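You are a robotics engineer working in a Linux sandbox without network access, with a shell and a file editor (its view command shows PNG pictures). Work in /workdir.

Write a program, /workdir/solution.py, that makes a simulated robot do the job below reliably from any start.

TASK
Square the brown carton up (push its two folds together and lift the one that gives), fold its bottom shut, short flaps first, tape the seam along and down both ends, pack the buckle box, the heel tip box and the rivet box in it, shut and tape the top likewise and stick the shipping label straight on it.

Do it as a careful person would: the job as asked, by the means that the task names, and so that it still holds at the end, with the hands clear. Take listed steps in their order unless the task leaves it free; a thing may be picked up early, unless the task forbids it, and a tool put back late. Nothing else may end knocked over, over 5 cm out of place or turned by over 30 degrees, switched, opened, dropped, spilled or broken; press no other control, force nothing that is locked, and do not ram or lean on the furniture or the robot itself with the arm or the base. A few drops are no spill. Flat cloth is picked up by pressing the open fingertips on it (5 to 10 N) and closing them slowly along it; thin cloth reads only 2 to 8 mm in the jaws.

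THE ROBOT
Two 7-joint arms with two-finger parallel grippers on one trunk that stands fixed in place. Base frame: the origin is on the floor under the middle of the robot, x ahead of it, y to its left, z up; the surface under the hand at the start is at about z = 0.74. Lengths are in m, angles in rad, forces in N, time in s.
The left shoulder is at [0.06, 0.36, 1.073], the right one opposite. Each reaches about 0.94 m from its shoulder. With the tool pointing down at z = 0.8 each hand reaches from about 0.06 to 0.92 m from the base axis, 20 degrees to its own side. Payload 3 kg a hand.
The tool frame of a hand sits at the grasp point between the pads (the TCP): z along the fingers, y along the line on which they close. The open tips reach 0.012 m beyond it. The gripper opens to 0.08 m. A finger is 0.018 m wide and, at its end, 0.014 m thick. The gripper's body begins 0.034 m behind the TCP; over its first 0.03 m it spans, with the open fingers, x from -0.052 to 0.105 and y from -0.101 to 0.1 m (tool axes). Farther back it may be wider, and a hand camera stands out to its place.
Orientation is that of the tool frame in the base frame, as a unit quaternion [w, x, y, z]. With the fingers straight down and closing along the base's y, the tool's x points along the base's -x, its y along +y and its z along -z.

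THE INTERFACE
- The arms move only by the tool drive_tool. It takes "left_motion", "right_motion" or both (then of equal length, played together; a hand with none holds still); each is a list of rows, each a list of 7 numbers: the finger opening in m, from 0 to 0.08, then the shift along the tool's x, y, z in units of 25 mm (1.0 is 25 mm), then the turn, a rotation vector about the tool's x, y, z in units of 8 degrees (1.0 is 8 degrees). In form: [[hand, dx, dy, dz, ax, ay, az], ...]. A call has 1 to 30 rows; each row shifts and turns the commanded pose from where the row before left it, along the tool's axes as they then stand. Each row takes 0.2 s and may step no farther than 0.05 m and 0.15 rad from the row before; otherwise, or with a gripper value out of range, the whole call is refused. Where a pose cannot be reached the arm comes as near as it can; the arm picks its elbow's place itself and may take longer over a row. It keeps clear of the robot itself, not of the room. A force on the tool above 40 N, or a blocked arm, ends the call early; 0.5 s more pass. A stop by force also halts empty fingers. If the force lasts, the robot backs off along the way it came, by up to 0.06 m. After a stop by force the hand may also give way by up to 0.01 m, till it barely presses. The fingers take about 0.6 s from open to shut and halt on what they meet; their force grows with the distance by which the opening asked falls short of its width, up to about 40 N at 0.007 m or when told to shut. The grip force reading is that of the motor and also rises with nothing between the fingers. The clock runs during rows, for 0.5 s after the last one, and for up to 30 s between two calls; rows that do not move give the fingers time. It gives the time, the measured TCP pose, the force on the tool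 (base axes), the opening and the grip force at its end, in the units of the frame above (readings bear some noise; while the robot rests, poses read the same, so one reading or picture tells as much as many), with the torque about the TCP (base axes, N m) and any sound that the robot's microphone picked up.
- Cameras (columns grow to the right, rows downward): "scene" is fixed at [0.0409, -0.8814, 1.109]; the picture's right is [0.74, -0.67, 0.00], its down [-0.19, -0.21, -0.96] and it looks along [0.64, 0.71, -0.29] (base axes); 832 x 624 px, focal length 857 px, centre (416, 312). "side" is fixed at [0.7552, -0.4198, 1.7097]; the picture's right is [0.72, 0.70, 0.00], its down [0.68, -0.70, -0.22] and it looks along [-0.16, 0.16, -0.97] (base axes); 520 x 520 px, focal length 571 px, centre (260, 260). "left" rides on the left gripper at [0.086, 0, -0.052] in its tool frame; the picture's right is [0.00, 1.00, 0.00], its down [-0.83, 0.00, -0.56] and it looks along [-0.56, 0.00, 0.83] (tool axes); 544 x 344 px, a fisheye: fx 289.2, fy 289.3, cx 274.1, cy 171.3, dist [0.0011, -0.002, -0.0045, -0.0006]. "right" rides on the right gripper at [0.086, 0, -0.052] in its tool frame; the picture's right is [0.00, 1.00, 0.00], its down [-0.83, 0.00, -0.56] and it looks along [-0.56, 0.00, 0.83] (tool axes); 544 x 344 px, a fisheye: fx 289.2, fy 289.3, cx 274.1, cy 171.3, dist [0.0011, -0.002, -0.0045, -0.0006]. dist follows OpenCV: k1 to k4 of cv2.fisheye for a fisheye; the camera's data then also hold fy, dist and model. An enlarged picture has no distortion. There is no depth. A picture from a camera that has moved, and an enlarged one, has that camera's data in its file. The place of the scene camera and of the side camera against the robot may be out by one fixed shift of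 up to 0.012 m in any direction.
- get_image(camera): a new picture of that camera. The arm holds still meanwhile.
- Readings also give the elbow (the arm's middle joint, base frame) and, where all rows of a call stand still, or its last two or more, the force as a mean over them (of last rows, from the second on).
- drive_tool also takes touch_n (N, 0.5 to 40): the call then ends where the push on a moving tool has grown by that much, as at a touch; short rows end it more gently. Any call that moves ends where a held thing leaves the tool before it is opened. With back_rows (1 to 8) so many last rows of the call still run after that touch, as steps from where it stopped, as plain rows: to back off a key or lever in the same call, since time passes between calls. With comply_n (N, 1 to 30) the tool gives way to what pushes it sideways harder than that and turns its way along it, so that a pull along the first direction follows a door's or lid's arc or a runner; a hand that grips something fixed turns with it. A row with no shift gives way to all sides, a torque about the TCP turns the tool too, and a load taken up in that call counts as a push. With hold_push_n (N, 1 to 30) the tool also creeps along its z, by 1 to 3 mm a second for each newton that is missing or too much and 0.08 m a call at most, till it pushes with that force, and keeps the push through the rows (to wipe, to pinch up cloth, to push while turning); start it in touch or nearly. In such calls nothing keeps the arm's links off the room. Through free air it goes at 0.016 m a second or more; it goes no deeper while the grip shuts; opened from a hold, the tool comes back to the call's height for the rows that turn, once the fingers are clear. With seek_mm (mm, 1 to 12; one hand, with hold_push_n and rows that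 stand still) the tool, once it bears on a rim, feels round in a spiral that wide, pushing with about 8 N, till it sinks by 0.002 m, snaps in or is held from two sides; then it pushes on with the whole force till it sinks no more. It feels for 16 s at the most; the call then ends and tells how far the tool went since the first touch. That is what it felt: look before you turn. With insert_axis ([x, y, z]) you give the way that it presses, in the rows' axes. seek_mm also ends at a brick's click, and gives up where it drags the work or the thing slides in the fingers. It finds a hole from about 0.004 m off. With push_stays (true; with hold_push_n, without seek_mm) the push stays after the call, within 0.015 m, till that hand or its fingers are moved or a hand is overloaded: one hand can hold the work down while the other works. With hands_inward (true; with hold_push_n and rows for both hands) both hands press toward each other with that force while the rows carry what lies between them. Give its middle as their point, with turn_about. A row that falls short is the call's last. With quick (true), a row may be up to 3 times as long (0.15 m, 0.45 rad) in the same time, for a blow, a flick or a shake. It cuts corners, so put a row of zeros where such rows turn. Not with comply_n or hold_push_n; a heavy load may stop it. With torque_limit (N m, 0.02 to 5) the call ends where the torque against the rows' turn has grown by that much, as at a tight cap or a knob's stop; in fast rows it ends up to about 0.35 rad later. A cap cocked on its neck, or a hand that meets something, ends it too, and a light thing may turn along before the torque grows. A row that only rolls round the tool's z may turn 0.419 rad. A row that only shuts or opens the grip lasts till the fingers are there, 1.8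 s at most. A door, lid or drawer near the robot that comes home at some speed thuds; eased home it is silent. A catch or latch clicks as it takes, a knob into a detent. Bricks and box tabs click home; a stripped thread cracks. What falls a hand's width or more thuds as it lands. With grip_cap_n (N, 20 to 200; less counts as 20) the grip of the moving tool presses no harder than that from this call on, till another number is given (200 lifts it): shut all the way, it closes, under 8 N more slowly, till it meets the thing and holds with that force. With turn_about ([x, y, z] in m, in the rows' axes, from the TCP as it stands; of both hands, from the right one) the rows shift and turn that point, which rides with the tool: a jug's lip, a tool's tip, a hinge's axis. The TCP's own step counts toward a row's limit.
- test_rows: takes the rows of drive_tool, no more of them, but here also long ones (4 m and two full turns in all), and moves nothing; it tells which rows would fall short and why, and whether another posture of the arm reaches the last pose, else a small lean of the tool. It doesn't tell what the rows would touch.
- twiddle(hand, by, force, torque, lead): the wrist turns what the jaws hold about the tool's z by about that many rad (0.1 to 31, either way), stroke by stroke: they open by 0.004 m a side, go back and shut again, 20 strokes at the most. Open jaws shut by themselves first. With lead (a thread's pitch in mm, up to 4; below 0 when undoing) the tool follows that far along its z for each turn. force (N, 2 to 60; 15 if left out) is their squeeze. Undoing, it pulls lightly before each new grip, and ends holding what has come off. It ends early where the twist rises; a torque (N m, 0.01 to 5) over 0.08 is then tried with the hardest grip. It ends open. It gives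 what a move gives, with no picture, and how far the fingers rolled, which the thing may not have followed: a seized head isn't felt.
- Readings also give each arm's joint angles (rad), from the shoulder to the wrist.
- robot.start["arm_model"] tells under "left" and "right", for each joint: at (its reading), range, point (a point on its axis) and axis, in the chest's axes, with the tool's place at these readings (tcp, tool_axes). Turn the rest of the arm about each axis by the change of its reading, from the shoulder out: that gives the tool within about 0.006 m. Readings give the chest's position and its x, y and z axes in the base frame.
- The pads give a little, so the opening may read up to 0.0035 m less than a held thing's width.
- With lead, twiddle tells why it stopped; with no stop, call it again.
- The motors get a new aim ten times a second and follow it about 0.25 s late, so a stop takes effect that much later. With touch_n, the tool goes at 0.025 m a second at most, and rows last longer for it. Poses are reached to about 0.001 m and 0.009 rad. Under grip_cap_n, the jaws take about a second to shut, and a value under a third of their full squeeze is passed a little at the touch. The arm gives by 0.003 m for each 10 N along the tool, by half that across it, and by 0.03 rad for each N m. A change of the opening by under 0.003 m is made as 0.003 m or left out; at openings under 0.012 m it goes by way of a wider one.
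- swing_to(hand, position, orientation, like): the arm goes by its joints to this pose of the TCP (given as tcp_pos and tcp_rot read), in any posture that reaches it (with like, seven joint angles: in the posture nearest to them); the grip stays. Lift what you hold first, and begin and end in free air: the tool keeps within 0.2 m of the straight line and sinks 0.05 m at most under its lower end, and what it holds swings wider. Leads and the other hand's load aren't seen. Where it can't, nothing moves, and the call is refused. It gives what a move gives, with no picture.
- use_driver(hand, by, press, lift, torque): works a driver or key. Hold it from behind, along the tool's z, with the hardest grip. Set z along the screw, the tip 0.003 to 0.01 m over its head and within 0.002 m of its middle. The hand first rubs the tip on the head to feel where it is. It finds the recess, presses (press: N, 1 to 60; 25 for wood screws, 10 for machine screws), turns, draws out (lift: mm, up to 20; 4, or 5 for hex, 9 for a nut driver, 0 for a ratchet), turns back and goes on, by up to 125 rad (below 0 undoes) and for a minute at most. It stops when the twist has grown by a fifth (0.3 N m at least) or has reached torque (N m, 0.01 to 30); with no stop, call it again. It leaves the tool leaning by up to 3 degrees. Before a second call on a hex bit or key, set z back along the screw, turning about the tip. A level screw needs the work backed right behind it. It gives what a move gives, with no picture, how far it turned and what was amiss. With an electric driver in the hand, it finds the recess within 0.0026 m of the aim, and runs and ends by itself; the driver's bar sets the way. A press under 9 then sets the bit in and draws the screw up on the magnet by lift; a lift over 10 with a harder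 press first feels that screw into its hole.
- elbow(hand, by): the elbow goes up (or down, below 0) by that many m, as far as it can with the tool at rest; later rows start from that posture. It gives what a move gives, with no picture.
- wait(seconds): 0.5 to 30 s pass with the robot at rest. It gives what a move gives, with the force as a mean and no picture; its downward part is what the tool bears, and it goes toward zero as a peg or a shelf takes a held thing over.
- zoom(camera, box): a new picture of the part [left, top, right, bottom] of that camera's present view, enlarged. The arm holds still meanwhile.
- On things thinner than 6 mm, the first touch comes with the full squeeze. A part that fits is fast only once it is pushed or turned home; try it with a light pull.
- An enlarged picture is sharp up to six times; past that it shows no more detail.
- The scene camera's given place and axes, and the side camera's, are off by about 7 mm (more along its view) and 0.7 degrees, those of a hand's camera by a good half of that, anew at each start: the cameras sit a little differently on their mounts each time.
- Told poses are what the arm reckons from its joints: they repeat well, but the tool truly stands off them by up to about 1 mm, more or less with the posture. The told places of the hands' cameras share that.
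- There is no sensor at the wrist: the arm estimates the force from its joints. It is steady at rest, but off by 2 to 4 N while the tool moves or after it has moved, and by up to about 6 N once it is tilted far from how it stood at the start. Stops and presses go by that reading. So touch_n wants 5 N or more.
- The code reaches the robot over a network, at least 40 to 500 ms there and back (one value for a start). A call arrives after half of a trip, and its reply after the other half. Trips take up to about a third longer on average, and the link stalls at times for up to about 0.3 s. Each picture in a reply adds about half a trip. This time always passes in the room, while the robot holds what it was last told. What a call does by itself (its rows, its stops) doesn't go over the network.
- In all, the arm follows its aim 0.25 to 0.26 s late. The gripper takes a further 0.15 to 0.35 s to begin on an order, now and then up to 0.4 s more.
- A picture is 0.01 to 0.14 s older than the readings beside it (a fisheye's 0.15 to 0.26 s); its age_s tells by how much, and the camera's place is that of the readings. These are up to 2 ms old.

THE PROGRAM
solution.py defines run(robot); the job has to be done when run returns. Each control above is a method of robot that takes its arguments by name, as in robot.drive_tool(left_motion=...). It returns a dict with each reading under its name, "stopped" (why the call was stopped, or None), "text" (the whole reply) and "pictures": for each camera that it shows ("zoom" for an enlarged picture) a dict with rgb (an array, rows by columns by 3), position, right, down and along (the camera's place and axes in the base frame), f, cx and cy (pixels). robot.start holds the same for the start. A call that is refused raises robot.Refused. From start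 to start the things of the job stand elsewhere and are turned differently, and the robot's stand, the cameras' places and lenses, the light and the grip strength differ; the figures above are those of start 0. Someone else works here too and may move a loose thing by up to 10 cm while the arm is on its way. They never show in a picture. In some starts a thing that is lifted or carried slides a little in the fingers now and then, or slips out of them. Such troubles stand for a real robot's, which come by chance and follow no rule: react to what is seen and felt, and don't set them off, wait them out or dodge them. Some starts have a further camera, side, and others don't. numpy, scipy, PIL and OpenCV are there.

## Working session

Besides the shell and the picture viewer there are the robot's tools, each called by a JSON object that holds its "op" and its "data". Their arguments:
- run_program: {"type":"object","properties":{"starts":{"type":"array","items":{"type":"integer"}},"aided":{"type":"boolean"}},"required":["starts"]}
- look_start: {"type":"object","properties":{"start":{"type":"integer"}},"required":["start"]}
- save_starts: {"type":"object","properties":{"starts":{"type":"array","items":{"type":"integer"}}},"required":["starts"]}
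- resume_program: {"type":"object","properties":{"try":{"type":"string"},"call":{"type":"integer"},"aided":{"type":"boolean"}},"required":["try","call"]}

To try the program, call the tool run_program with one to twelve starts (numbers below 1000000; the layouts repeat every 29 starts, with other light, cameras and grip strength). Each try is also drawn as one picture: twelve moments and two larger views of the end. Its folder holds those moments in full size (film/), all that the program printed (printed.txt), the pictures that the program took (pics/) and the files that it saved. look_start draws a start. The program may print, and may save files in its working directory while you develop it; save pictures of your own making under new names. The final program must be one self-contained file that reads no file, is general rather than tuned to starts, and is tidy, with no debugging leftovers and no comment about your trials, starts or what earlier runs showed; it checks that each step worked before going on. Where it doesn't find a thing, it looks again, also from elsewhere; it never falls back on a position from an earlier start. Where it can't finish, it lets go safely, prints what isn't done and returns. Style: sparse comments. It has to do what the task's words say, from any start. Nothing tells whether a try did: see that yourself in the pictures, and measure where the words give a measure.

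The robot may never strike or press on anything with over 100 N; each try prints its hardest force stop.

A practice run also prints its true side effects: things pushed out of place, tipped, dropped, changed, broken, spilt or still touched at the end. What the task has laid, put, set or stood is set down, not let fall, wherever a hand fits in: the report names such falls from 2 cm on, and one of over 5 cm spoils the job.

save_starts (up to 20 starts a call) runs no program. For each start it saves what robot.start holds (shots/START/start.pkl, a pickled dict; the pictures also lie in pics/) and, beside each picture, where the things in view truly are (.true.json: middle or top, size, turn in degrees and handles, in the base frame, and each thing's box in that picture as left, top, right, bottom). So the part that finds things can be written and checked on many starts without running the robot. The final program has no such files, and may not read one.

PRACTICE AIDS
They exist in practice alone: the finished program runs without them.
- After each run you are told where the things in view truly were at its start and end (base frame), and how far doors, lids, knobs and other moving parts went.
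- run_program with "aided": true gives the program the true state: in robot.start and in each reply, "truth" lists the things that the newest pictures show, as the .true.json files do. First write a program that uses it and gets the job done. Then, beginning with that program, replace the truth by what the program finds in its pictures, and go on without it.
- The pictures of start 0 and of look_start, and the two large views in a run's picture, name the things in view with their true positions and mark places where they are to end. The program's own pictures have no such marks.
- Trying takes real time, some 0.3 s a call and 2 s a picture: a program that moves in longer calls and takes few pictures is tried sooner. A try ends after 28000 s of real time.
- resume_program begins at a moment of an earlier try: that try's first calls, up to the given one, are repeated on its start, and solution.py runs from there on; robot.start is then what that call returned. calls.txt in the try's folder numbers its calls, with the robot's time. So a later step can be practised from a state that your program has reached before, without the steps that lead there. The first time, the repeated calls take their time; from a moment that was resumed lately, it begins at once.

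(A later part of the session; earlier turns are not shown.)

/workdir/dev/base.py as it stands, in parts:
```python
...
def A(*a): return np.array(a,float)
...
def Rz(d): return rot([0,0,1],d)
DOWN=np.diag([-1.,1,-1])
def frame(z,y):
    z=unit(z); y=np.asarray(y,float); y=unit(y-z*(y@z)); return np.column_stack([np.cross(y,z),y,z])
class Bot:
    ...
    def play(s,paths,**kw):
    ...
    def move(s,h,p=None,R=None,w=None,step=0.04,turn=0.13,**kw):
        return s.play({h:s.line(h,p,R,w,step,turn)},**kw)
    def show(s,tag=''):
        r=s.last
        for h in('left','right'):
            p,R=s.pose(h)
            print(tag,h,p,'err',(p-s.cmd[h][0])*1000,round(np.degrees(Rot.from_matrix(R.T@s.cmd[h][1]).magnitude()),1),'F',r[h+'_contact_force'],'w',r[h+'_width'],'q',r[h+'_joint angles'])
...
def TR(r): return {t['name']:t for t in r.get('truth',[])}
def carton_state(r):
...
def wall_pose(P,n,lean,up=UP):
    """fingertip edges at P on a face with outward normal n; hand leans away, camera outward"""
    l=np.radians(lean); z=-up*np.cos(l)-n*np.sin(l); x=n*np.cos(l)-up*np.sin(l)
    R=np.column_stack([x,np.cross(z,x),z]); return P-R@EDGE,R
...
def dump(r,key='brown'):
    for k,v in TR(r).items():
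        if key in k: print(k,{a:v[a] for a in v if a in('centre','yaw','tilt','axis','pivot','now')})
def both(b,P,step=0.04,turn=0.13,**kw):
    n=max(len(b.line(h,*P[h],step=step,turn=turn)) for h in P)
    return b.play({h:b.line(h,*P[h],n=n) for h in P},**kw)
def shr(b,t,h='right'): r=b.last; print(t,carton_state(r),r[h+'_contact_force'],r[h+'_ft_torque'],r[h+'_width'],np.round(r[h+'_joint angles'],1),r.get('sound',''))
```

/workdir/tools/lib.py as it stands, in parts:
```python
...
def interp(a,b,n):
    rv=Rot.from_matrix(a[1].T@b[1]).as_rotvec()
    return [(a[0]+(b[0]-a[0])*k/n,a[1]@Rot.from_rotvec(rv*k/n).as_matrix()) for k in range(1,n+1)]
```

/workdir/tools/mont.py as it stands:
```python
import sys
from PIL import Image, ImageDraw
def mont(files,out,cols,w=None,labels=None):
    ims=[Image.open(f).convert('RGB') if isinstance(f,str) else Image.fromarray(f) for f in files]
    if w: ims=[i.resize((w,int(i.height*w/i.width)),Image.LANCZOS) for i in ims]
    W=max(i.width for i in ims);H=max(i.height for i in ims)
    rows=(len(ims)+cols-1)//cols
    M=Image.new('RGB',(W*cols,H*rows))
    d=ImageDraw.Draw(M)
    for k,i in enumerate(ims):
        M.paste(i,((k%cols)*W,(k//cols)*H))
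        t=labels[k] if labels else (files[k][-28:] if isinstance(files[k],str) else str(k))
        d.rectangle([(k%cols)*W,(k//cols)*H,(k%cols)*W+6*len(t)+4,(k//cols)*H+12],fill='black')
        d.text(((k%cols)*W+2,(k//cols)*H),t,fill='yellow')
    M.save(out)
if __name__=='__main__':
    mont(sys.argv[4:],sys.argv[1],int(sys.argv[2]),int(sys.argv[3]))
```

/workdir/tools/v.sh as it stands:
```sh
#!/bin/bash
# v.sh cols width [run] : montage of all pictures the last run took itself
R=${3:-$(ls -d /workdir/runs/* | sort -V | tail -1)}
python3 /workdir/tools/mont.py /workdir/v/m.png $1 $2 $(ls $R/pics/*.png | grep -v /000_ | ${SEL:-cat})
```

{"op": "resume_program", "data": {"try": "021_start0", "call": 67, "aided": true}}

```text
start 0: the program ran to its end; ended at 200 s after 31 calls; force stops 0; side effects: none; picture: runs/022_start0/film.png
truly, at the start (base frame, m): brown carton middle [0.55, -0.288, 0.742], turned -98.0 degrees; buckle box middle [0.436, 0.031, 0.766], turned 101.0 degrees; brown carton inside top [0.509, -0.282, 0.818], turned -98.0 degrees; heel tip box middle [0.522, 0.048, 0.767], turned 101.0 degrees; rivet box middle [0.604, 0.064, 0.764], turned 101.0 degrees; shipping label middle [0.722, -0.034, 0.815], turned -91.0 degrees; brown carton front bottom flap middle [0.465, -0.275, 0.742], turned to 0.0 degrees (shut 90.0, open 0.0); brown carton left bottom flap middle [0.473, -0.246, 0.748], turned to 0.0 degrees (shut 90.0, open 0.0); brown carton back bottom flap middle [0.444, -0.424, 0.751], turned to 0.0 degrees (shut 90.0, open 0.0); brown carton right bottom flap middle [0.443, -0.454, 0.744], turned to -0.0 degrees (shut 90.0, open 0.0); brown carton left wall middle [0.555, -0.258, 0.748], turned to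 2.0 degrees (shut 90.0, open 0.0); brown carton back wall middle [0.529, -0.436, 0.751], turned to 178.0 degrees (shut 90.0, open 0.0); brown carton right wall middle [0.525, -0.466, 0.744], turned to 2.0 degrees (shut 90.0, open 0.0); order board middle [0.521, 0.038, 0.744], turned 11.0 degrees; brown carton left top flap middle [0.636, -0.269, 0.748], turned to 0.0 degrees (shut 90.0, open 0.0); brown carton front top flap middle [0.636, -0.3, 0.742], turned to 0.0 degrees (shut 90.0, open 0.0)
truly, at the end (base frame, m): brown carton middle [0.455, -0.249, 0.864], turned -89.0 degrees; buckle box middle [0.436, 0.031, 0.766], turned 101.0 degrees; brown carton inside top [0.531, -0.248, 0.906], turned -89.0 degrees; heel tip box middle [0.522, 0.048, 0.767], turned 101.0 degrees; rivet box middle [0.604, 0.064, 0.764], turned 101.0 degrees; shipping label middle [0.722, -0.034, 0.815], turned -91.0 degrees; brown carton left bottom flap middle [0.529, -0.173, 0.933], turned to 50.5 degrees (shut 90.0, open 0.0); brown carton right bottom flap middle [0.533, -0.327, 0.932], turned to 50.8 degrees (shut 90.0, open 0.0); brown carton left wall middle [0.53, -0.143, 0.864], turned to 88.1 degrees (shut 90.0, open 0.0); brown carton right wall middle [0.533, -0.357, 0.864], turned to 88.1 degrees (shut 90.0, open 0.0); brown carton back bottom flap middle [0.608, -0.251, 0.95], turned to 0.1 degrees (shut 90.0, open 0.0); brown carton front bottom flap middle [0.456, -0.249, 0.95], turned to 1.5 degrees (shut 90.0, open 0.0); brown carton back wall middle [0.608, -0.251, 0.864], turned to 91.9 degrees (shut 90.0, open 0.0); brown carton left top flap middle [0.53, -0.143, 0.782], turned to -0.0 degrees (shut 90.0, open 0.0); brown carton right top flap middle [0.533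, -0.357, 0.782], turned to 0.0 degrees (shut 90.0, open 0.0); brown carton front top flap middle [0.455, -0.249, 0.778], turned to 0.5 degrees (shut 90.0, open 0.0)
truly, parts that move: brown carton front bottom flap turns from 90 (shut) to 0 (open) degrees: 0 at the start, 0 to 4.9 on the way, 1.5 at the end; brown carton left bottom flap turns from 90 (shut) to 0 (open) degrees: 0 at the start, 0 to 86.2 on the way, 50.5 at the end; brown carton back bottom flap turns from 90 (shut) to 0 (open) degrees: 0 at the start, -2 to 1 on the way, 0.1 at the end; brown carton right bottom flap turns from 90 (shut) to 0 (open) degrees: -0 at the start, -0 to 86.5 on the way, 50.8 at the end; brown carton left wall turns from 90 (shut) to 0 (open) degrees: 2 at the start, 2 to 92.7 on the way, 88.1 at the end; brown carton back wall turns from 90 (shut) to 0 (open) degrees: 178 at the start, 87.3 to 178 on the way, 91.9 at the end; brown carton right wall turns from 90 (shut) to 0 (open) degrees: 2 at the start, 2 to 92.7 on the way, 88.1 at the end; brown carton left top flap turns from 90 (shut) to 0 (open) degrees: 0 at the start, 0 to 0 on the way, -0 at the end
8 -0.4   ] 0.5 F [-2.9, 0.9, 1.1] w 0.0 q [-0.07, -0.023, -0.312, 2.231, 0.733, 1.356, -0.709]
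near C[0.453, -0.244, 0.864] yaw-90.0 tilt90 rw85.9 | B: l0.2 r-0.0 f0.2 b0.1 | T: l0.0 r0.0 b0.0  [0.5, -0.6, -1.4] [-1.2, 0.3, 0.2]
0 C[0.453, -0.243, 0.864] yaw-90.0 tilt90 rw85.9 | B: l0.2 r0.0 f0.2 b0.1 | T: l0.0 r0.0 f0.1  [-0.5, 0.0, -0.8] [-1.7, -0.9, -0.5]
10 C[0.454, -0.247, 0.867] yaw-90.0 tilt90 rw88.3 | B: l9.0 r9.3 f0.2 b0.1 | T: l0.0 r0.0 f0.1  [-0.3, 2.9, -2.0] [-1.8, -3.7, 0.5]
20 C[0.454, -0.25, 0.869] yaw-90.0 tilt90 rw88.9 | B: l16.9 r21.2 f0.2 b0.1 | T: l0.0 r0.0 b0.0  [1.2, 4.1, -2.3] [-0.8, -5.9, 0.6]
40 C[0.454, -0.253, 0.865] yaw-90.0 tilt90 rw89.3 | B: l35.7 r43.3 f0.2 b0.1 | T: l-0.0 r0.0 b0.0  [-0.5, 4.2, -1.1] [-1.1, -4.4, 0.0]
60 C[0.454, -0.252, 0.864] yaw-90.0 tilt90 rw89.4 | B: l53.0 r59.9 f0.2 b0.1 | T: l-0.0 r0.0 f0.3  [0.1, 7.5, 2.2] [-1.6, -6.6, 2.8]
40 C[0.453, -0.253, 0.864] yaw-89.0 tilt90 rw89.0 | B: l36.3 r43.2 f0.2 b0.1 | T: l-0.0 r0.0 b0.6  [0.3, -0.4, 0.0] [-1.2, 0.4, 2.5]
20 C[0.453, -0.253, 0.864] yaw-89.0 tilt90 rw88.8 | B: l25.3 r29.3 f0.2 b0.1 | T: l-0.0 r0.0 b0.6  [-0.7, -2.1, -1.4] [-1.9, 0.0, 0.6]
60 C[0.454, -0.251, 0.864] yaw-89.0 tilt90 rw88.7 | B: l54.9 r59.9 f0.2 b0.1 | T: l-0.0 r0.0 b0.6  [1.4, 6.0, 0.7] [-1.6, -5.6, 2.4]
75 C[0.454, -0.252, 0.864] yaw-89.0 tilt90 rw88.7 | B: l71.0 r72.5 f0.5 b0.1 | T: l-0.0 r0.0 b0.7  [1.2, 4.6, 2.2] [-1.1, -5.3, 6.5]
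88 C[0.454, -0.253, 0.864] yaw-89.0 tilt90 rw88.9 | B: l78.7 r84.9 f3.5 b0.1 | T: l-0.0 r0.0 f0.3  [0.2, 8.9, 12.9] [0.4, -7.5, 6.0]
70 C[0.454, -0.249, 0.864] yaw-90.0 tilt90 rw87.9 | B: l68.5 r70.9 f1.4 b0.1 | T: l-0.0 r0.0 b0.8  [0.5, -2.6, 0.6] [-2.0, 0.7, 2.9]
50 C[0.454, -0.249, 0.864] yaw-89.0 tilt90 rw87.7 | B: l47.9 r51.7 f1.4 b0.1 | T: l-0.0 r0.0 b0.7  [1.1, -1.1, -1.6] [-2.1, -0.7, 0.9]
30 C[0.454, -0.249, 0.864] yaw-89.0 tilt90 rw87.6 | B: l43.5 r44.5 f1.3 b0.1 | T: l-0.0 r0.0 b0.7  [0.1, -1.0, -1.0] [-2.2, 0.2, 0.1]
88 C[0.455, -0.251, 0.864] yaw-89.0 tilt90 rw88.8 | B: l86.0 r86.5 f4.9 b0.1 | T: l-0.0 r0.0 f0.3  [1.6, 2.2, 1.6] [-2.0, -4.2, 4.3]
dwell C[0.454, -0.251, 0.864] yaw-89.0 tilt90 rw88.7 | B: l86.2 r86.5 f4.8 b0.1 | T: l-0.0 r0.0 f0.3  [1.8, 2.0, 1.8] [-1.8, -3.8, 4.1]
60 C[0.455, -0.249, 0.864] yaw-89.0 tilt90 rw88.1 | B: l59.3 r61.3 f1.5 b0.1 | T: l-0.0 r0.0 b0.8  [0.7, -0.9, -1.0] [-2.4, 0.9, 1.4]
30 C[0.455, -0.249, 0.864] yaw-89.0 tilt90 rw88.1 | B: l50.5 r50.8 f1.5 b0.1 | T: l-0.0 r0.0 f0.5  [-0.3, -1.8, -0.4] [-2.1, 0.5, 0.2]
```

```bash
cd /workdir; SEL="tail -4" bash tools/v.sh 2 650; head -16 $(ls -d runs/* | tail -1)/printed.txt | cut -c1-200
```

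```text
set C[0.453, -0.245, 0.864] yaw-90.0 tilt90 rw86.2 | B: l0.2 r-0.0 f0.2 b-0.0 | T: l0.0 r0.0 b0.0  [0.5, 0.6, 0.8] [-0.38, -0.11, 0.25] 0.0035 [ 0.1  0.2  0.1  2.2 -0.   0.8  1.8] 
{'left': array([ 0.53 , -0.142,  0.908]), 'right': array([ 0.53 , -0.356,  0.908])}
 left [ 0.5309 -0.0815  1.0426] err [ 0.9     0.1152 -0.4   ] 0.5 F [1.3, -1.0, -1.1] w 0.0 q [0.424, 0.18, 0.262, 2.066, 1.037, 0.635, -0.112]
 right [ 0.5295 -0.416   1.0426] err [-0.5     0.3848 -0.4   ] 0.5 F [-2.9, 0.9, 1.1] w 0.0 q [-0.07, -0.023, -0.312, 2.231, 0.733, 1.356, -0.709]
near C[0.453, -0.244, 0.864] yaw-90.0 tilt90 rw85.9 | B: l0.2 r-0.0 f0.2 b0.1 | T: l0.0 r0.0 b0.0  [0.5, -0.6, -1.4] [-1.2, 0.3, 0.2]
0 C[0.453, -0.243, 0.864] yaw-90.0 tilt90 rw85.9 | B: l0.2 r0.0 f0.2 b0.1 | T: l0.0 r0.0 f0.1  [-0.5, 0.0, -0.8] [-1.7, -0.9, -0.5]
10 C[0.454, -0.247, 0.867] yaw-90.0 tilt90 rw88.3 | B: l9.0 r9.3 f0.2 b0.1 | T: l0.0 r0.0 f0.1  [-0.3, 2.9, -2.0] [-1.8, -3.7, 0.5]
20 C[0.454, -0.25, 0.869] yaw-90.0 tilt90 rw88.9 | B: l16.9 r21.2 f0.2 b0.1 | T: l0.0 r0.0 b0.0  [1.2, 4.1, -2.3] [-0.8, -5.9, 0.6]
40 C[0.454, -0.253, 0.865] yaw-90.0 tilt90 rw89.3 | B: l35.7 r43.3 f0.2 b0.1 | T: l-0.0 r0.0 b0.0  [-0.5, 4.2, -1.1] [-1.1, -4.4, 0.0]
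60 C[0.454, -0.252, 0.864] yaw-90.0 tilt90 rw89.4 | B: l53.0 r59.9 f0.2 b0.1 | T: l-0.0 r0.0 f0.3  [0.1, 7.5, 2.2] [-1.6, -6.6, 2.8]
40 C[0.453, -0.253, 0.864] yaw-89.0 tilt90 rw89.0 | B: l36.3 r43.2 f0.2 b0.1 | T: l-0.0 r0.0 b0.6  [0.3, -0.4, 0.0] [-1.2, 0.4, 2.5]
20 C[0.453, -0.253, 0.864] yaw-89.0 tilt90 rw88.8 | B: l25.3 r29.3 f0.2 b0.1 | T: l-0.0 r0.0 b0.6  [-0.7, -2.1, -1.4] [-1.9, 0.0, 0.6]
60 C[0.454, -0.251, 0.864] yaw-89.0 tilt90 rw88.7 | B: l54.9 r59.9 f0.2 b0.1 | T: l-0.0 r0.0 b0.6  [1.4, 6.0, 0.7] [-1.6, -5.6, 2.4]
75 C[0.454, -0.252, 0.864] yaw-89.0 tilt90 rw88.7 | B: l71.0 r72.5 f0.5 b0.1 | T: l-0.0 r0.0 b0.7  [1.2, 4.6, 2.2] [-1.1, -5.3, 6.5]
88 C[0.454, -0.253, 0.864] yaw-89.0 tilt90 rw88.9 | B: l78.7 r84.9 f3.5 b0.1 | T: l-0.0 r0.0 f0.3  [0.2, 8.9, 12.9] [0.4, -7.5, 6.0]
70 C[0.454, -0.249, 0.864] yaw-90.0 tilt90 rw87.9 | B: l68.5 r70.9 f1.4 b0.1 | T: l-0.0 r0.0 b0.8  [0.5, -2.6, 0.6] [-2.0, 0.7, 2.9]
```

View /workdir/v/m.png

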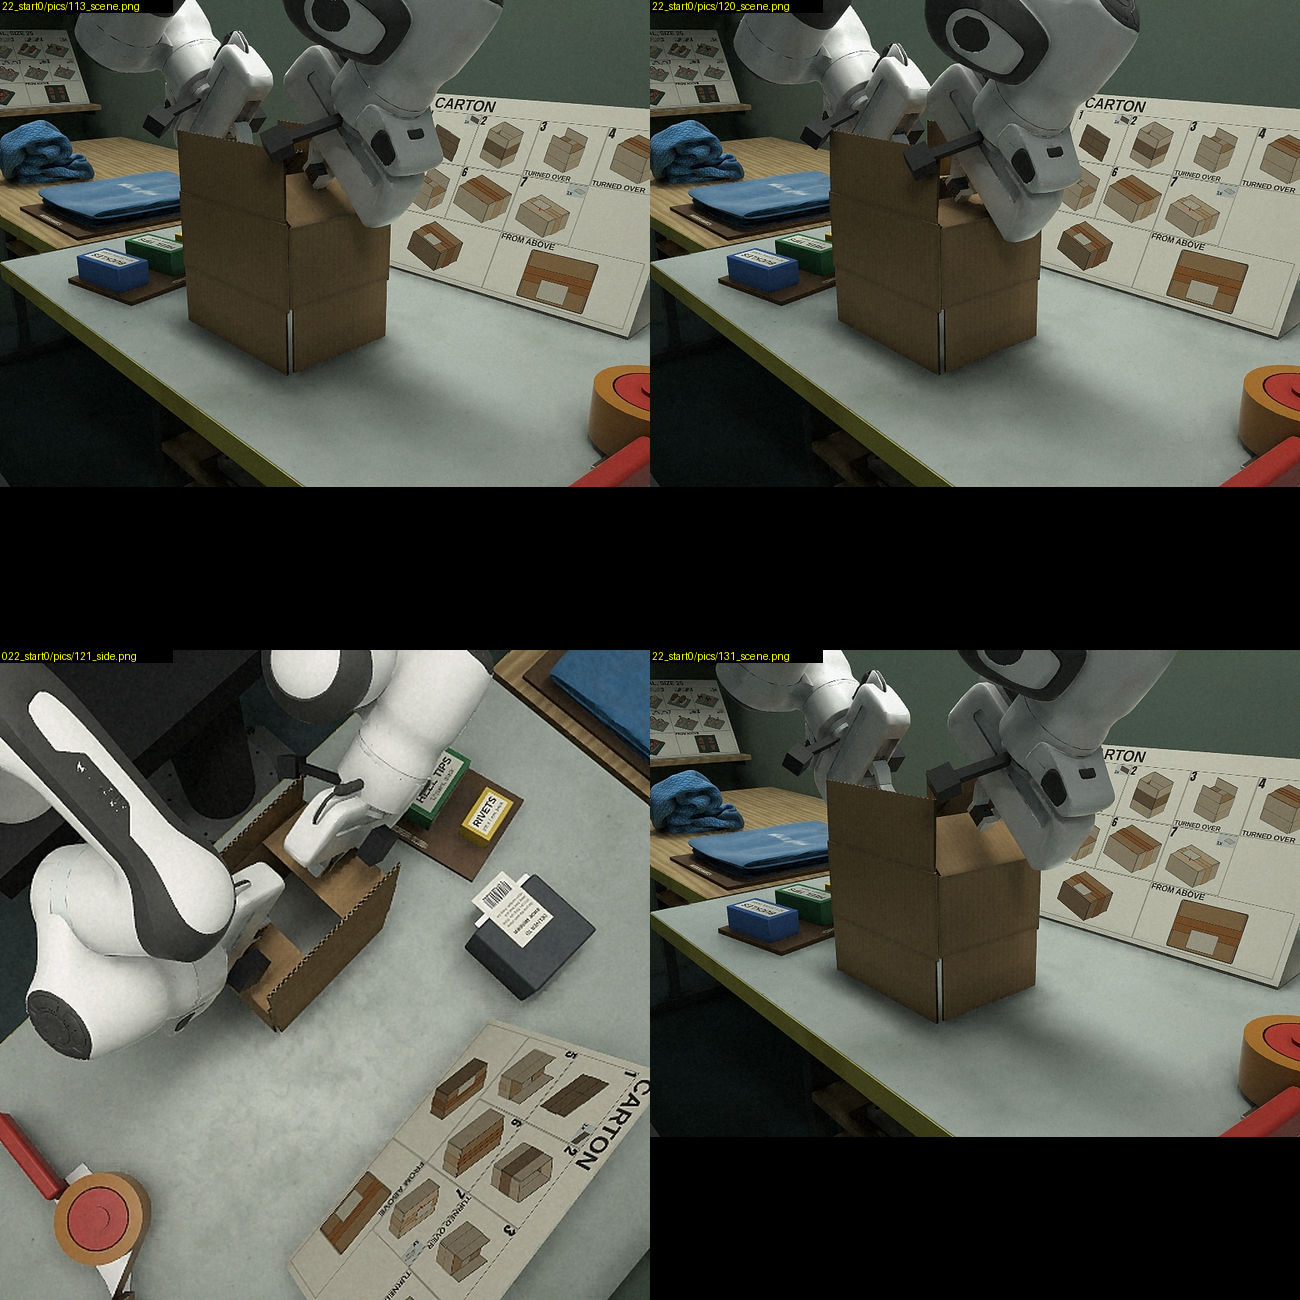

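```bash
cd /workdir
cat > dev/e1.py <<'E'
def run(robot):
    b=Bot(robot); b.w['left']=b.w['right']=0.0
    def sh(t): r=b.last; print(t,carton_state(r),r['left_contact_force'],r['right_contact_force'],r.get('sound',''))
    both(b,{'left':(A(0.53,0.0,1.06),None,0.06),'right':(A(0.53,-0.42,1.06),None,0.03)})
    g=A(0.608,-0.251,0.965); R=Rz(-89)@DOWN
    b.move('right',g+UP*0.09,R); b.move('right',g,step=0.02); b.move('right',w=0.0); b.move('right',g+UP*0.015,step=0.005)
    c=A(0.5315,-0.25,g[2]+0.015); c2=A(0.53,-0.25,c[2]); Z=Rz(89)
    b.move('right',c2+Z@(g+UP*0.015-c),Z@R,turn=0.1); b.move('right',b.cmd['right'][0]-UP*0.015,step=0.004); shr(b,'set')
    b.move('right',w=0.03); b.move('right',b.cmd['right'][0]+UP*0.08); b.move('right',A(0.53,-0.42,1.06))
    T=TR(robot.get_image(camera='side'))
    H={'left':A(*T['brown carton back bottom flap']['pivot']),'right':A(*T['brown carton front bottom flap']['pivot'])}; print(H)
    n=A(0,1,0); N={'left':n,'right':-n}
    def pose(h,th,r=0.055,lean=45,off=0.0):
        t=np.radians(th); o=N[h]
        f=UP*np.cos(t)-o*np.sin(t); m=o*np.cos(t)+UP*np.sin(t)
        p,R=wall_pose(H[h]+f*r+m*(0.002+off),o,lean)
        if th>90-lean: p=p+R@A(-0.018,0,0)*min(1,1)*0+m*0.018*max(0,-R[:,0]@m)
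        return p,R,0.06
    both(b,{h:(pose(h,0,off=0.04)[0]+UP*0.08,*pose(h,0)[1:]) for h in N}); b.show()
    both(b,{h:pose(h,0,off=0.015) for h in N}); sh('near')
    def arc(a0,a1):
        b.play({h:[pose(h,t) for t in np.linspace(a0,a1,int(abs(a1-a0)/3)+2)[1:]] for h in N}); sh(a1)
    arc(-10,0); arc(0,7); arc(7,14); arc(14,25); arc(25,40); arc(40,60); robot.get_image(camera='scene')
    arc(60,75); arc(75,88); robot.get_image(camera='scene'); robot.get_image(camera='side')
    b.last=robot.wait(seconds=10); sh('dwell'); arc(88,60); arc(60,20)
    both(b,{h:(pose(h,0,off=0.04)[0]+UP*0.08,*pose(h,0)[1:]) for h in N})
    robot.get_image(camera='scene'); dump(robot.get_image(camera='side'))
E
cat dev/base.py dev/cam.py dev/e1.py > solution.py
```

```text
(no output)
```

{"op": "resume_program", "data": {"try": "022_start0", "call": 98, "aided": true}}

```text
start 0: the program crashed; ended at 233 s after 17 calls; force stops 0; side effects: ct carton back bottom is still touched; ct carton front bottom is still touched; picture: runs/023_start0/film.png
truly, at the start (base frame, m): brown carton middle [0.55, -0.288, 0.742], turned -98.0 degrees; buckle box middle [0.436, 0.031, 0.766], turned 101.0 degrees; brown carton inside top [0.509, -0.282, 0.818], turned -98.0 degrees; heel tip box middle [0.522, 0.048, 0.767], turned 101.0 degrees; rivet box middle [0.604, 0.064, 0.764], turned 101.0 degrees; shipping label middle [0.722, -0.034, 0.815], turned -91.0 degrees; brown carton front bottom flap middle [0.465, -0.275, 0.742], turned to 0.0 degrees (shut 90.0, open 0.0); brown carton left bottom flap middle [0.473, -0.246, 0.748], turned to 0.0 degrees (shut 90.0, open 0.0); brown carton back bottom flap middle [0.444, -0.424, 0.751], turned to 0.0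 degrees (shut 90.0, open 0.0); brown carton right bottom flap middle [0.443, -0.454, 0.744], turned to -0.0 degrees (shut 90.0, open 0.0); brown carton left wall middle [0.555, -0.258, 0.748], turned to 2.0 degrees (shut 90.0, open 0.0); brown carton back wall middle [0.529, -0.436, 0.751], turned to 178.0 degrees (shut 90.0, open 0.0); brown carton right wall middle [0.525, -0.466, 0.744], turned to 2.0 degrees (shut 90.0, open 0.0); order board middle [0.521, 0.038, 0.744], turned 11.0 degrees; brown carton left top flap middle [0.636, -0.269, 0.748], turned to 0.0 degrees (shut 90.0, open 0.0); brown carton front top flap middle [0.636, -0.3, 0.742], turned to 0.0 degrees (shut 90.0, open 0.0)
truly, at the end (base frame, m): brown carton middle [0.53, -0.327, 0.864], turned 0.0 degrees; buckle box middle [0.436, 0.031, 0.766], turned 101.0 degrees; brown carton inside top [0.531, -0.25, 0.906], turned 0.0 degrees; heel tip box middle [0.522, 0.048, 0.767], turned 101.0 degrees; rivet box middle [0.604, 0.064, 0.764], turned 101.0 degrees; shipping label middle [0.722, -0.034, 0.815], turned -91.0 degrees; brown carton front bottom flap middle [0.53, -0.324, 0.95], turned to 4.2 degrees (shut 90.0, open 0.0); brown carton back bottom flap middle [0.531, -0.176, 0.95], turned to 4.2 degrees (shut 90.0, open 0.0); brown carton back wall middle [0.532, -0.173, 0.864], turned to 90.1 degrees (shut 90.0, open 0.0); brown carton right bottom flap middle [0.608, -0.25, 0.932], turned to 50.8 degrees (shut 90.0, open 0.0); brown carton left bottom flap middle [0.454, -0.249, 0.932], turned to 50.5 degrees (shut 90.0, open 0.0); brown carton right wall middle [0.638, -0.25, 0.864], turned to 89.9 degrees (shut 90.0, open 0.0); brown carton left wall middle [0.424, -0.249, 0.864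], turned to 89.9 degrees (shut 90.0, open 0.0); brown carton back top flap middle [0.532, -0.173, 0.778], turned to 0.6 degrees (shut 90.0, open 0.0); brown carton front top flap middle [0.53, -0.326, 0.778], turned to 1.0 degrees (shut 90.0, open 0.0); brown carton right top flap middle [0.638, -0.251, 0.782], turned to 0.0 degrees (shut 90.0, open 0.0)
truly, parts that move: brown carton front bottom flap turns from 90 (shut) to 0 (open) degrees: 0 at the start, 0 to 4.9 on the way, 4.2 at the end; brown carton left bottom flap turns from 90 (shut) to 0 (open) degrees: 0 at the start, 0 to 86.2 on the way, 50.5 at the end; brown carton back bottom flap turns from 90 (shut) to 0 (open) degrees: 0 at the start, -1.9 to 4.2 on the way, 4.2 at the end; brown carton right bottom flap turns from 90 (shut) to 0 (open) degrees: -0 at the start, -0 to 86.5 on the way, 50.8 at the end; brown carton left wall turns from 90 (shut) to 0 (open) degrees: 2 at the start, 2 to 89.9 on the way, 89.9 at the end; brown carton back wall turns from 90 (shut) to 0 (open) degrees: 178 at the start, 90.1 to 178 on the way, 90.1 at the end; brown carton right wall turns from 90 (shut) to 0 (open) degrees: 2 at the start, 2 to 89.9 on the way, 89.9 at the end; brown carton left top flap turns from 90 (shut) to 0 (open) degrees: 0 at the start, 0 to 0 on the way, -0 at the end
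0035 [ 0.1  0.   0.3  2.3 -0.   0.8  0.4] 
{'left': array([ 0.533, -0.173,  0.912]), 'right': array([ 0.526, -0.327,  0.912])}
 left [ 0.5331 -0.1157  1.0496] err [0.1    0.4508 0.4787] 0.6 F [0.9, -0.5, -1.4] w 0.0598 q [0.358, 0.243, 0.386, 1.99, 0.976, 0.592, -1.614]
 right [ 0.5265 -0.3835  1.0494] err [0.5    0.3492 0.2787] 0.3 F [-2.5, 0.0, 0.7] w 0.0605 q [0.117, -0.08, -0.428, 2.278, 0.737, 1.307, -2.217]
near C[0.526, -0.327, 0.864] yaw0.0 tilt90 rw87.5 | B: l50.5 r50.8 f1.1 b0.0 | T: l-0.0 f0.6 b0.8  [0.3, -0.2, 0.1] [-2.8, 0.6, 1.3] 
0 C[0.526, -0.327, 0.864] yaw0.0 tilt90 rw87.5 | B: l50.5 r50.8 f1.1 b0.0 | T: l-0.0 f0.6 b0.8  [-0.1, -1.2, -0.5] [-1.1, -0.5, 0.7] 
7 C[0.531, -0.326, 0.864] yaw0.0 tilt90 rw89.9 | B: l50.5 r50.8 f4.1 b4.1 | T: l-0.0 f0.6 b0.8  [0.5, 2.7, -0.7] [-2.1, -5.5, 1.7] 
14 C[0.531, -0.327, 0.864] yaw0.0 tilt90 rw89.9 | B: l50.5 r50.8 f4.1 b4.1 | T: r0.0 f0.9 b0.8  [-1.0, 16.3, -0.1] [-2.3, -18.4, 2.2] 
SHORT left [ 0.5414 -0.1611  0.9672] err [ 8.4    18.4821  2.3865] 0.4 F [0.2, 37.4, 0.9] w 0.0598 q [0.463, 0.475, 0.36, 1.871, 1.019, 0.459, -1.693]
SHORT right [ 0.5277 -0.3394  0.9684] err [  1.7    -18.9821   3.5865] 0.9 F [-3.0, -39.2, 4.0] w 0.0605 q [0.168, 0.028, -0.367, 2.379, 0.878, 1.117, -2.327]
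Traceback (most recent call last):
  File "solution.py", line 157, in run
    arc(-10,0); arc(0,7); arc(7,14); arc(14,25); arc(25,40); arc(40,60); robot.get_image(camera='scene')
                                     ~~~^^^^^^^
  File "solution.py", line 156, in arc
    b.play({h:[pose(h,t) for t in np.linspace(a0,a1,int(abs(a1-a0)/3)+2)[1:]] for h in N}); sh(a1)
    ~~~~~~^^^^^^^^^^^^^^^^^^^^^^^^^^^^^^^^^^^^^^^^^^^^^^^^^^^^^^^^^^^^^^^^^^^^^^^^^^^^^^^^
  File "solution.py", line 46, in play
    s.show('SHORT'); raise RuntimeError(f'{h} fell short {e:.3f} {a:.2f} '+r['text'][:300])
                     ^^^^^^^^^^^^^^^^^^^^^^^^^^^^^^^^^^^^^^^^^^^^^^^^^^^^^^^^^^^^^^^^^^^^^^
RuntimeError: left fell short 0.020 0.01 clock: 232.7
left_tcp_pos: [0.5414, -0.1611, 0.9672]
left_tcp_rot: [0.271, 0.655, 0.652, -0.268]
left_contact_force: [0.2, 37.4, 0.9]
left_ft_torque: [0.06, 0.1, -0.75]
left_width: 0.0598
left_grasp_force: 0.1
left_joint angles: [0.463, 0.475, 0.36, 1.871, 1.019, 0.459, -1.693]
left_elbow: [0.2379,
```

```bash
cd /workdir; SEL="tail -4" bash tools/v.sh 2 650; head -12 $(ls -d runs/* | tail -1)/printed.txt | cut -c1-200
```

```text
set C[0.526, -0.326, 0.864] yaw0.0 tilt90 rw87.6 | B: l50.5 r50.8 f1.2 b0.0 | T: l-0.0 r0.0 b0.8  [-0.8, -0.7, 0.9] [-0.05, -0.07, 0.2] 0.0035 [ 0.1  0.   0.3  2.3 -0.   0.8  0.4] 
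{'left': array([ 0.533, -0.173,  0.912]), 'right': array([ 0.526, -0.327,  0.912])}
 left [ 0.5331 -0.1157  1.0496] err [0.1    0.4508 0.4787] 0.6 F [0.9, -0.5, -1.4] w 0.0598 q [0.358, 0.243, 0.386, 1.99, 0.976, 0.592, -1.614]
 right [ 0.5265 -0.3835  1.0494] err [0.5    0.3492 0.2787] 0.3 F [-2.5, 0.0, 0.7] w 0.0605 q [0.117, -0.08, -0.428, 2.278, 0.737, 1.307, -2.217]
near C[0.526, -0.327, 0.864] yaw0.0 tilt90 rw87.5 | B: l50.5 r50.8 f1.1 b0.0 | T: l-0.0 f0.6 b0.8  [0.3, -0.2, 0.1] [-2.8, 0.6, 1.3] 
0 C[0.526, -0.327, 0.864] yaw0.0 tilt90 rw87.5 | B: l50.5 r50.8 f1.1 b0.0 | T: l-0.0 f0.6 b0.8  [-0.1, -1.2, -0.5] [-1.1, -0.5, 0.7] 
7 C[0.531, -0.326, 0.864] yaw0.0 tilt90 rw89.9 | B: l50.5 r50.8 f4.1 b4.1 | T: l-0.0 f0.6 b0.8  [0.5, 2.7, -0.7] [-2.1, -5.5, 1.7] 
14 C[0.531, -0.327, 0.864] yaw0.0 tilt90 rw89.9 | B: l50.5 r50.8 f4.1 b4.1 | T: r0.0 f0.9 b0.8  [-1.0, 16.3, -0.1] [-2.3, -18.4, 2.2] 
SHORT left [ 0.5414 -0.1611  0.9672] err [ 8.4    18.4821  2.3865] 0.4 F [0.2, 37.4, 0.9] w 0.0598 q [0.463, 0.475, 0.36, 1.871, 1.019, 0.459, -1.693]
SHORT right [ 0.5277 -0.3394  0.9684] err [  1.7    -18.9821   3.5865] 0.9 F [-3.0, -39.2, 4.0] w 0.0605 q [0.168, 0.028, -0.367, 2.379, 0.878, 1.117, -2.327]
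Traceback (most recent call last):
```

View /workdir/v/m.png

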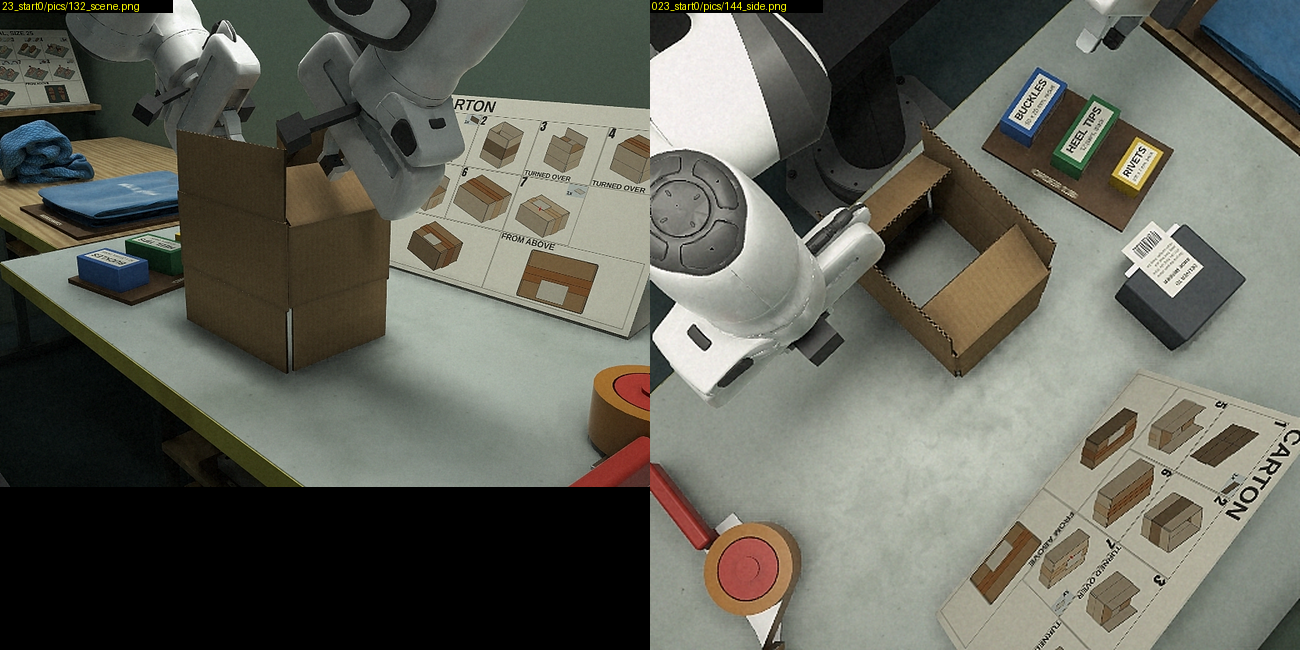

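```bash
cd /workdir
cat > dev/e1.py <<'E'
def run(robot):
    b=Bot(robot); b.w['left']=b.w['right']=0.0
    def sh(t): r=b.last; print(t,carton_state(r),r['left_contact_force'],r['right_contact_force'],r.get('sound',''))
    n=Rz(1.3)@A(0,1,0); c=A(0.5315,-0.25,0.908); N={'left':n,'right':-n}; H={h:c+N[h]*0.107 for h in N}
    side=np.cross(UP,n)
    def pose(h,th,off=0.0):
        r=np.interp(th,[60,100],[0.055,0.04]); lean=np.interp(th,[100,150],[45,30])
        t=np.radians(th); l=np.radians(lean); o=N[h]
        f=UP*np.cos(t)-o*np.sin(t); m=o*np.cos(t)+UP*np.sin(t)
        z=-UP*np.cos(l)-o*np.sin(l); R=frame(z,o)
        if R[0,0]>0: R=frame(z,-o)
        y=R[:,1]*np.sign(R[:,1]@o)
        ext=max(-(z*0.012+y*0.014)@m,-(z*0.012-y*0.014)@m,-(-z*0.022+y*0.026)@m)
        return H[h]+f*r+m*(0.002+ext+off)+side*0.025,R,0.0
    both(b,{h:pose(h,40) for h in N},step=0.01); sh('near')
    def arc(a0,a1):
        b.play({h:[pose(h,t) for t in np.linspace(a0,a1,int(abs(a1-a0)/4)+2)[1:]] for h in N}); sh(a1)
        if max(np.linalg.norm(b.last[h+'_contact_force']) for h in N)>22: raise SystemExit
    arc(40,90); arc(90,100); arc(100,110); arc(110,50); arc(50,120);  robot.get_image(camera='scene'); robot.get_image(camera='side')
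    arc(120,130); arc(130,60); arc(60,130)
    b.last=robot.wait(seconds=10); sh('dwell'); arc(130,60); arc(60,130)
    b.last=robot.wait(seconds=30); sh('dwell'); arc(130,60); arc(60,130); arc(130,140); arc(140,150); arc(150,60)
    robot.get_image(camera='scene')
E
cat dev/base.py dev/cam.py dev/e1.py > solution.py
```

```text
(no output)
```

{"op": "resume_program", "data": {"try": "022_start0", "call": 98, "aided": true}}

```text
start 0: the program ran to its end; ended at 294 s after 21 calls; force stops 0; side effects: none; picture: runs/024_start0/film.png
truly, at the start (base frame, m): brown carton middle [0.55, -0.288, 0.742], turned -98.0 degrees; buckle box middle [0.436, 0.031, 0.766], turned 101.0 degrees; brown carton inside top [0.509, -0.282, 0.818], turned -98.0 degrees; heel tip box middle [0.522, 0.048, 0.767], turned 101.0 degrees; rivet box middle [0.604, 0.064, 0.764], turned 101.0 degrees; shipping label middle [0.722, -0.034, 0.815], turned -91.0 degrees; brown carton front bottom flap middle [0.465, -0.275, 0.742], turned to 0.0 degrees (shut 90.0, open 0.0); brown carton left bottom flap middle [0.473, -0.246, 0.748], turned to 0.0 degrees (shut 90.0, open 0.0); brown carton back bottom flap middle [0.444, -0.424, 0.751], turned to 0.0 degrees (shut 90.0, open 0.0); brown carton right bottom flap middle [0.443, -0.454, 0.744], turned to -0.0 degrees (shut 90.0, open 0.0); brown carton left wall middle [0.555, -0.258, 0.748], turned to 2.0 degrees (shut 90.0, open 0.0); brown carton back wall middle [0.529, -0.436, 0.751], turned to 178.0 degrees (shut 90.0, open 0.0); brown carton right wall middle [0.525, -0.466, 0.744], turned to 2.0 degrees (shut 90.0, open 0.0); order board middle [0.521, 0.038, 0.744], turned 11.0 degrees; brown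 carton left top flap middle [0.636, -0.269, 0.748], turned to 0.0 degrees (shut 90.0, open 0.0); brown carton front top flap middle [0.636, -0.3, 0.742], turned to 0.0 degrees (shut 90.0, open 0.0)
truly, at the end (base frame, m): brown carton middle [0.454, -0.251, 0.864], turned -88.0 degrees; buckle box middle [0.436, 0.031, 0.766], turned 101.0 degrees; brown carton inside top [0.531, -0.248, 0.906], turned -88.0 degrees; heel tip box middle [0.522, 0.048, 0.767], turned 101.0 degrees; rivet box middle [0.604, 0.064, 0.764], turned 101.0 degrees; shipping label middle [0.722, -0.034, 0.815], turned -91.0 degrees; brown carton left bottom flap middle [0.527, -0.181, 0.916], turned to 77.5 degrees (shut 90.0, open 0.0); brown carton right bottom flap middle [0.535, -0.32, 0.916], turned to 78.2 degrees (shut 90.0, open 0.0); brown carton front bottom flap middle [0.455, -0.251, 0.95], turned to 1.3 degrees (shut 90.0, open 0.0); brown carton left wall middle [0.527, -0.144, 0.864], turned to 87.9 degrees (shut 90.0, open 0.0); brown carton right wall middle [0.536, -0.357, 0.864], turned to 87.9 degrees (shut 90.0, open 0.0); brown carton back bottom flap middle [0.608, -0.25, 0.95], turned to 0.1 degrees (shut 90.0, open 0.0); brown carton back wall middle [0.608, -0.25, 0.864], turned to 92.1 degrees (shut 90.0, open 0.0); brown carton left top flap middle [0.527, -0.144, 0.782], turned to -0.0 degrees (shut 90.0, open 0.0); brown carton right top flap middle [0.536, -0.357, 0.782], turned to 0.0 degrees (shut 90.0, open 0.0); brown carton front top flap middle [0.455, -0.251, 0.778], turned to 0.7 degrees (shut 90.0, open 0.0)
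truly, parts that move: brown carton front bottom flap turns from 90 (shut) to 0 (open) degrees: 0 at the start, 0 to 1.5 on the way, 1.3 at the end; brown carton left bottom flap turns from 90 (shut) to 0 (open) degrees: 0 at the start, 0 to 132 on the way, 77.5 at the end; brown carton back bottom flap turns from 90 (shut) to 0 (open) degrees: 0 at the start, 0 to 0.1 on the way, 0.1 at the end; brown carton right bottom flap turns from 90 (shut) to 0 (open) degrees: -0 at the start, -0 to 133.5 on the way, 78.2 at the end; brown carton left wall turns from 90 (shut) to 0 (open) degrees: 2 at the start, 2 to 88.4 on the way, 87.9 at the end; brown carton back wall turns from 90 (shut) to 0 (open) degrees: 178 at the start, 91.5 to 178 on the way, 92.1 at the end; brown carton right wall turns from 90 (shut) to 0 (open) degrees: 2 at the start, 2 to 88.4 on the way, 87.9 at the end; brown carton left top flap turns from 90 (shut) to 0 (open) degrees: 0 at the start, 0 to 0 on the way, -0 at the end
near C[0.455, -0.249, 0.864] yaw-89.0 tilt90 rw88.1 | B: l50.5 r50.8 f1.5 b0.1 | T: l-0.0 r0.0 f0.5  [0.5, -0.6, -1.4] [-0.7, 1.1, 1.3] 
90 C[0.454, -0.249, 0.864] yaw-89.0 tilt90 rw88.4 | B: l85.9 r88.8 f1.5 b0.1 | T: l-0.0 r0.0 f0.9  [0.1, -4.1, 1.8] [-0.1, 3.6, 5.2] 
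100 C[0.454, -0.249, 0.864] yaw-89.0 tilt90 rw88.4 | B: l95.9 r97.5 f1.5 b0.1 | T: l-0.0 r0.0 f0.9  [0.7, -4.4, 1.7] [-2.4, 3.5, 5.0] 
110 C[0.454, -0.249, 0.864] yaw-89.0 tilt90 rw88.4 | B: l105.6 r108.3 f1.5 b0.1 | T: l-0.0 r0.0 f0.7  [-0.1, 0.5, 2.6] [-2.6, -1.8, 5.3] 
50 C[0.454, -0.249, 0.864] yaw-89.0 tilt90 rw88.3 | B: l57.0 r58.1 f1.5 b0.1 | T: l-0.0 r0.0 f0.8  [0.8, -0.9, -0.9] [-1.6, 0.3, 0.7] 
120 C[0.454, -0.25, 0.864] yaw-89.0 tilt90 rw88.2 | B: l116.8 r119.0 f1.5 b0.1 | T: l-0.0 r0.0 f0.6  [0.0, 0.1, 4.2] [-1.6, -1.2, 5.6] 
130 C[0.454, -0.25, 0.864] yaw-89.0 tilt90 rw88.2 | B: l123.0 r125.7 f1.5 b0.1 | T: l-0.0 r0.0 f0.5  [-0.4, 0.2, 2.6] [-1.7, -0.7, 4.6] 
60 C[0.454, -0.25, 0.864] yaw-88.0 tilt90 rw88.0 | B: l68.2 r69.5 f1.5 b0.1 | T: l-0.0 r0.0 f0.8  [0.2, -1.8, -0.9] [-1.8, 0.6, 0.6] 
130 C[0.455, -0.25, 0.864] yaw-89.0 tilt90 rw88.0 | B: l123.1 r125.5 f1.5 b0.1 | T: l-0.0 r0.0 f0.5  [-0.7, -0.8, 2.3] [-1.5, 0.0, 4.7] 
dwell C[0.455, -0.25, 0.864] yaw-89.0 tilt90 rw88.0 | B: l123.1 r125.3 f1.5 b0.1 | T: l-0.0 r0.0 f0.5  [-0.2, -0.9, 2.0] [-1.2, 0.2, 4.4] 
60 C[0.454, -0.251, 0.864] yaw-88.0 tilt90 rw87.8 | B: l73.8 r75.3 f1.5 b0.1 | T: l-0.0 r0.0 f0.8  [0.8, -0.8, -1.4] [-1.0, -1.0, 0.5] 
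130 C[0.454, -0.251, 0.864] yaw-88.0 tilt90 rw87.9 | B: l124.1 r125.2 f1.5 b0.1 | T: l-0.0 r0.0 f0.6  [0.6, -0.5, 3.8] [-0.8, -1.0, 4.5] 
dwell C[0.454, -0.251, 0.864] yaw-88.0 tilt90 rw87.9 | B: l124.1 r125.2 f1.4 b0.1 | T: l-0.0 r0.0 f0.6  [0.6, -0.6, 3.9] [-0.7, -0.8, 4.0] 
60 C[0.454, -0.251, 0.864] yaw-88.0 tilt90 rw87.9 | B: l74.7 r75.3 f1.4 b0.1 | T: l-0.0 r0.0 f0.9  [1.3, -0.9, -1.8] [-1.4, -0.4, -0.4] 
130 C[0.455, -0.251, 0.864] yaw-88.0 tilt90 rw88.0 | B: l124.5 r125.9 f1.4 b0.1 | T: l-0.0 r0.0 f0.5  [-0.3, 0.2, 3.9] [-2.0, -1.0, 4.0] 
140 C[0.455, -0.251, 0.864] yaw-88.0 tilt90 rw88.0 | B: l128.5 r129.6 f1.4 b0.1 | T: l-0.0 r0.0 f0.1  [0.4, 0.2, 6.2] [-2.3, -1.5, 9.6] 
150 C[0.456, -0.251, 0.864] yaw-88.0 tilt90 rw88.0 | B: l132.0 r133.5 f1.3 b0.1 | T: l-0.0 r0.0 f-0.3  [0.6, 2.5, 10.4] [-2.9, -0.2, 17.9] 
60 C[0.454, -0.251, 0.864] yaw-88.0 tilt90 rw87.9 | B: l77.5 r78.2 f1.3 b0.1 | T: l-0.0 r0.0 f0.7  [0.5, -1.1, -0.8] [-1.3, 0.7, 1.0]
```

```bash
cd /workdir
cat > dev/e1.py <<'E'
def run(robot):
    b=Bot(robot); b.w['left']=b.w['right']=0.0
    def sh(t): r=b.last; print(t,carton_state(r),r['left_contact_force'],r['right_contact_force'],r.get('sound',''))
    both(b,{'left':(A(0.53,0.0,1.06),None,0.06),'right':(A(0.53,-0.42,1.06),None,0.03)})
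    g=A(0.608,-0.251,0.965); R=Rz(-88)@DOWN
    b.move('right',g+UP*0.09,R); b.move('right',g,step=0.02); b.move('right',w=0.0); b.move('right',g+UP*0.015,step=0.005)
    c=A(0.5315,-0.25,g[2]+0.015); c2=A(0.53,-0.25,c[2]); Z=Rz(88)
    b.move('right',c2+Z@(g+UP*0.015-c),Z@R,turn=0.1); b.move('right',b.cmd['right'][0]-UP*0.015,step=0.004); shr(b,'set')
    b.move('right',w=0.03); b.move('right',b.cmd['right'][0]+UP*0.08); b.move('right',A(0.53,-0.42,1.06))
    T=TR(robot.get_image(camera='side'))
    H={'left':A(*T['brown carton back bottom flap']['pivot']),'right':A(*T['brown carton front bottom flap']['pivot'])}; print(H)
    H['left'][0]=H['right'][0]=(H['left'][0]+H['right'][0])/2
    n=A(0,1,0); N={'left':n,'right':-n}
    def pose(h,th,r=0.055,lean=45,off=0.0):
        t=np.radians(th); o=N[h]
        f=UP*np.cos(t)-o*np.sin(t); m=o*np.cos(t)+UP*np.sin(t)
        p,R=wall_pose(H[h]+f*r+m*(0.002+off),o,lean)
        p=p+m*0.018*max(0,-R[:,0]@m)
        return p,R,0.06
    both(b,{h:(pose(h,0,off=0.04)[0]+UP*0.08,*pose(h,0)[1:]) for h in N})
    both(b,{h:pose(h,0,off=0.015) for h in N}); sh('near')
    def arc(a0,a1):
        b.play({h:[pose(h,t) for t in np.linspace(a0,a1,int(abs(a1-a0)/3)+2)[1:]] for h in N}); sh(a1)
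        if max(np.linalg.norm(b.last[h+'_contact_force']) for h in N)>25: raise SystemExit
    arc(-10,12); arc(12,20); arc(20,27); arc(27,34); arc(34,45); arc(45,60)
    arc(60,75); arc(75,88); robot.get_image(camera='scene')
    b.last=robot.wait(seconds=10); sh('dwell'); arc(88,60); arc(60,20)
    both(b,{h:(pose(h,0,off=0.04)[0]+UP*0.08,*pose(h,0)[1:]) for h in N})
    robot.get_image(camera='scene'); dump(robot.get_image(camera='side'))
E
cat dev/base.py dev/cam.py dev/e1.py > solution.py
```

```text
(no output)
```

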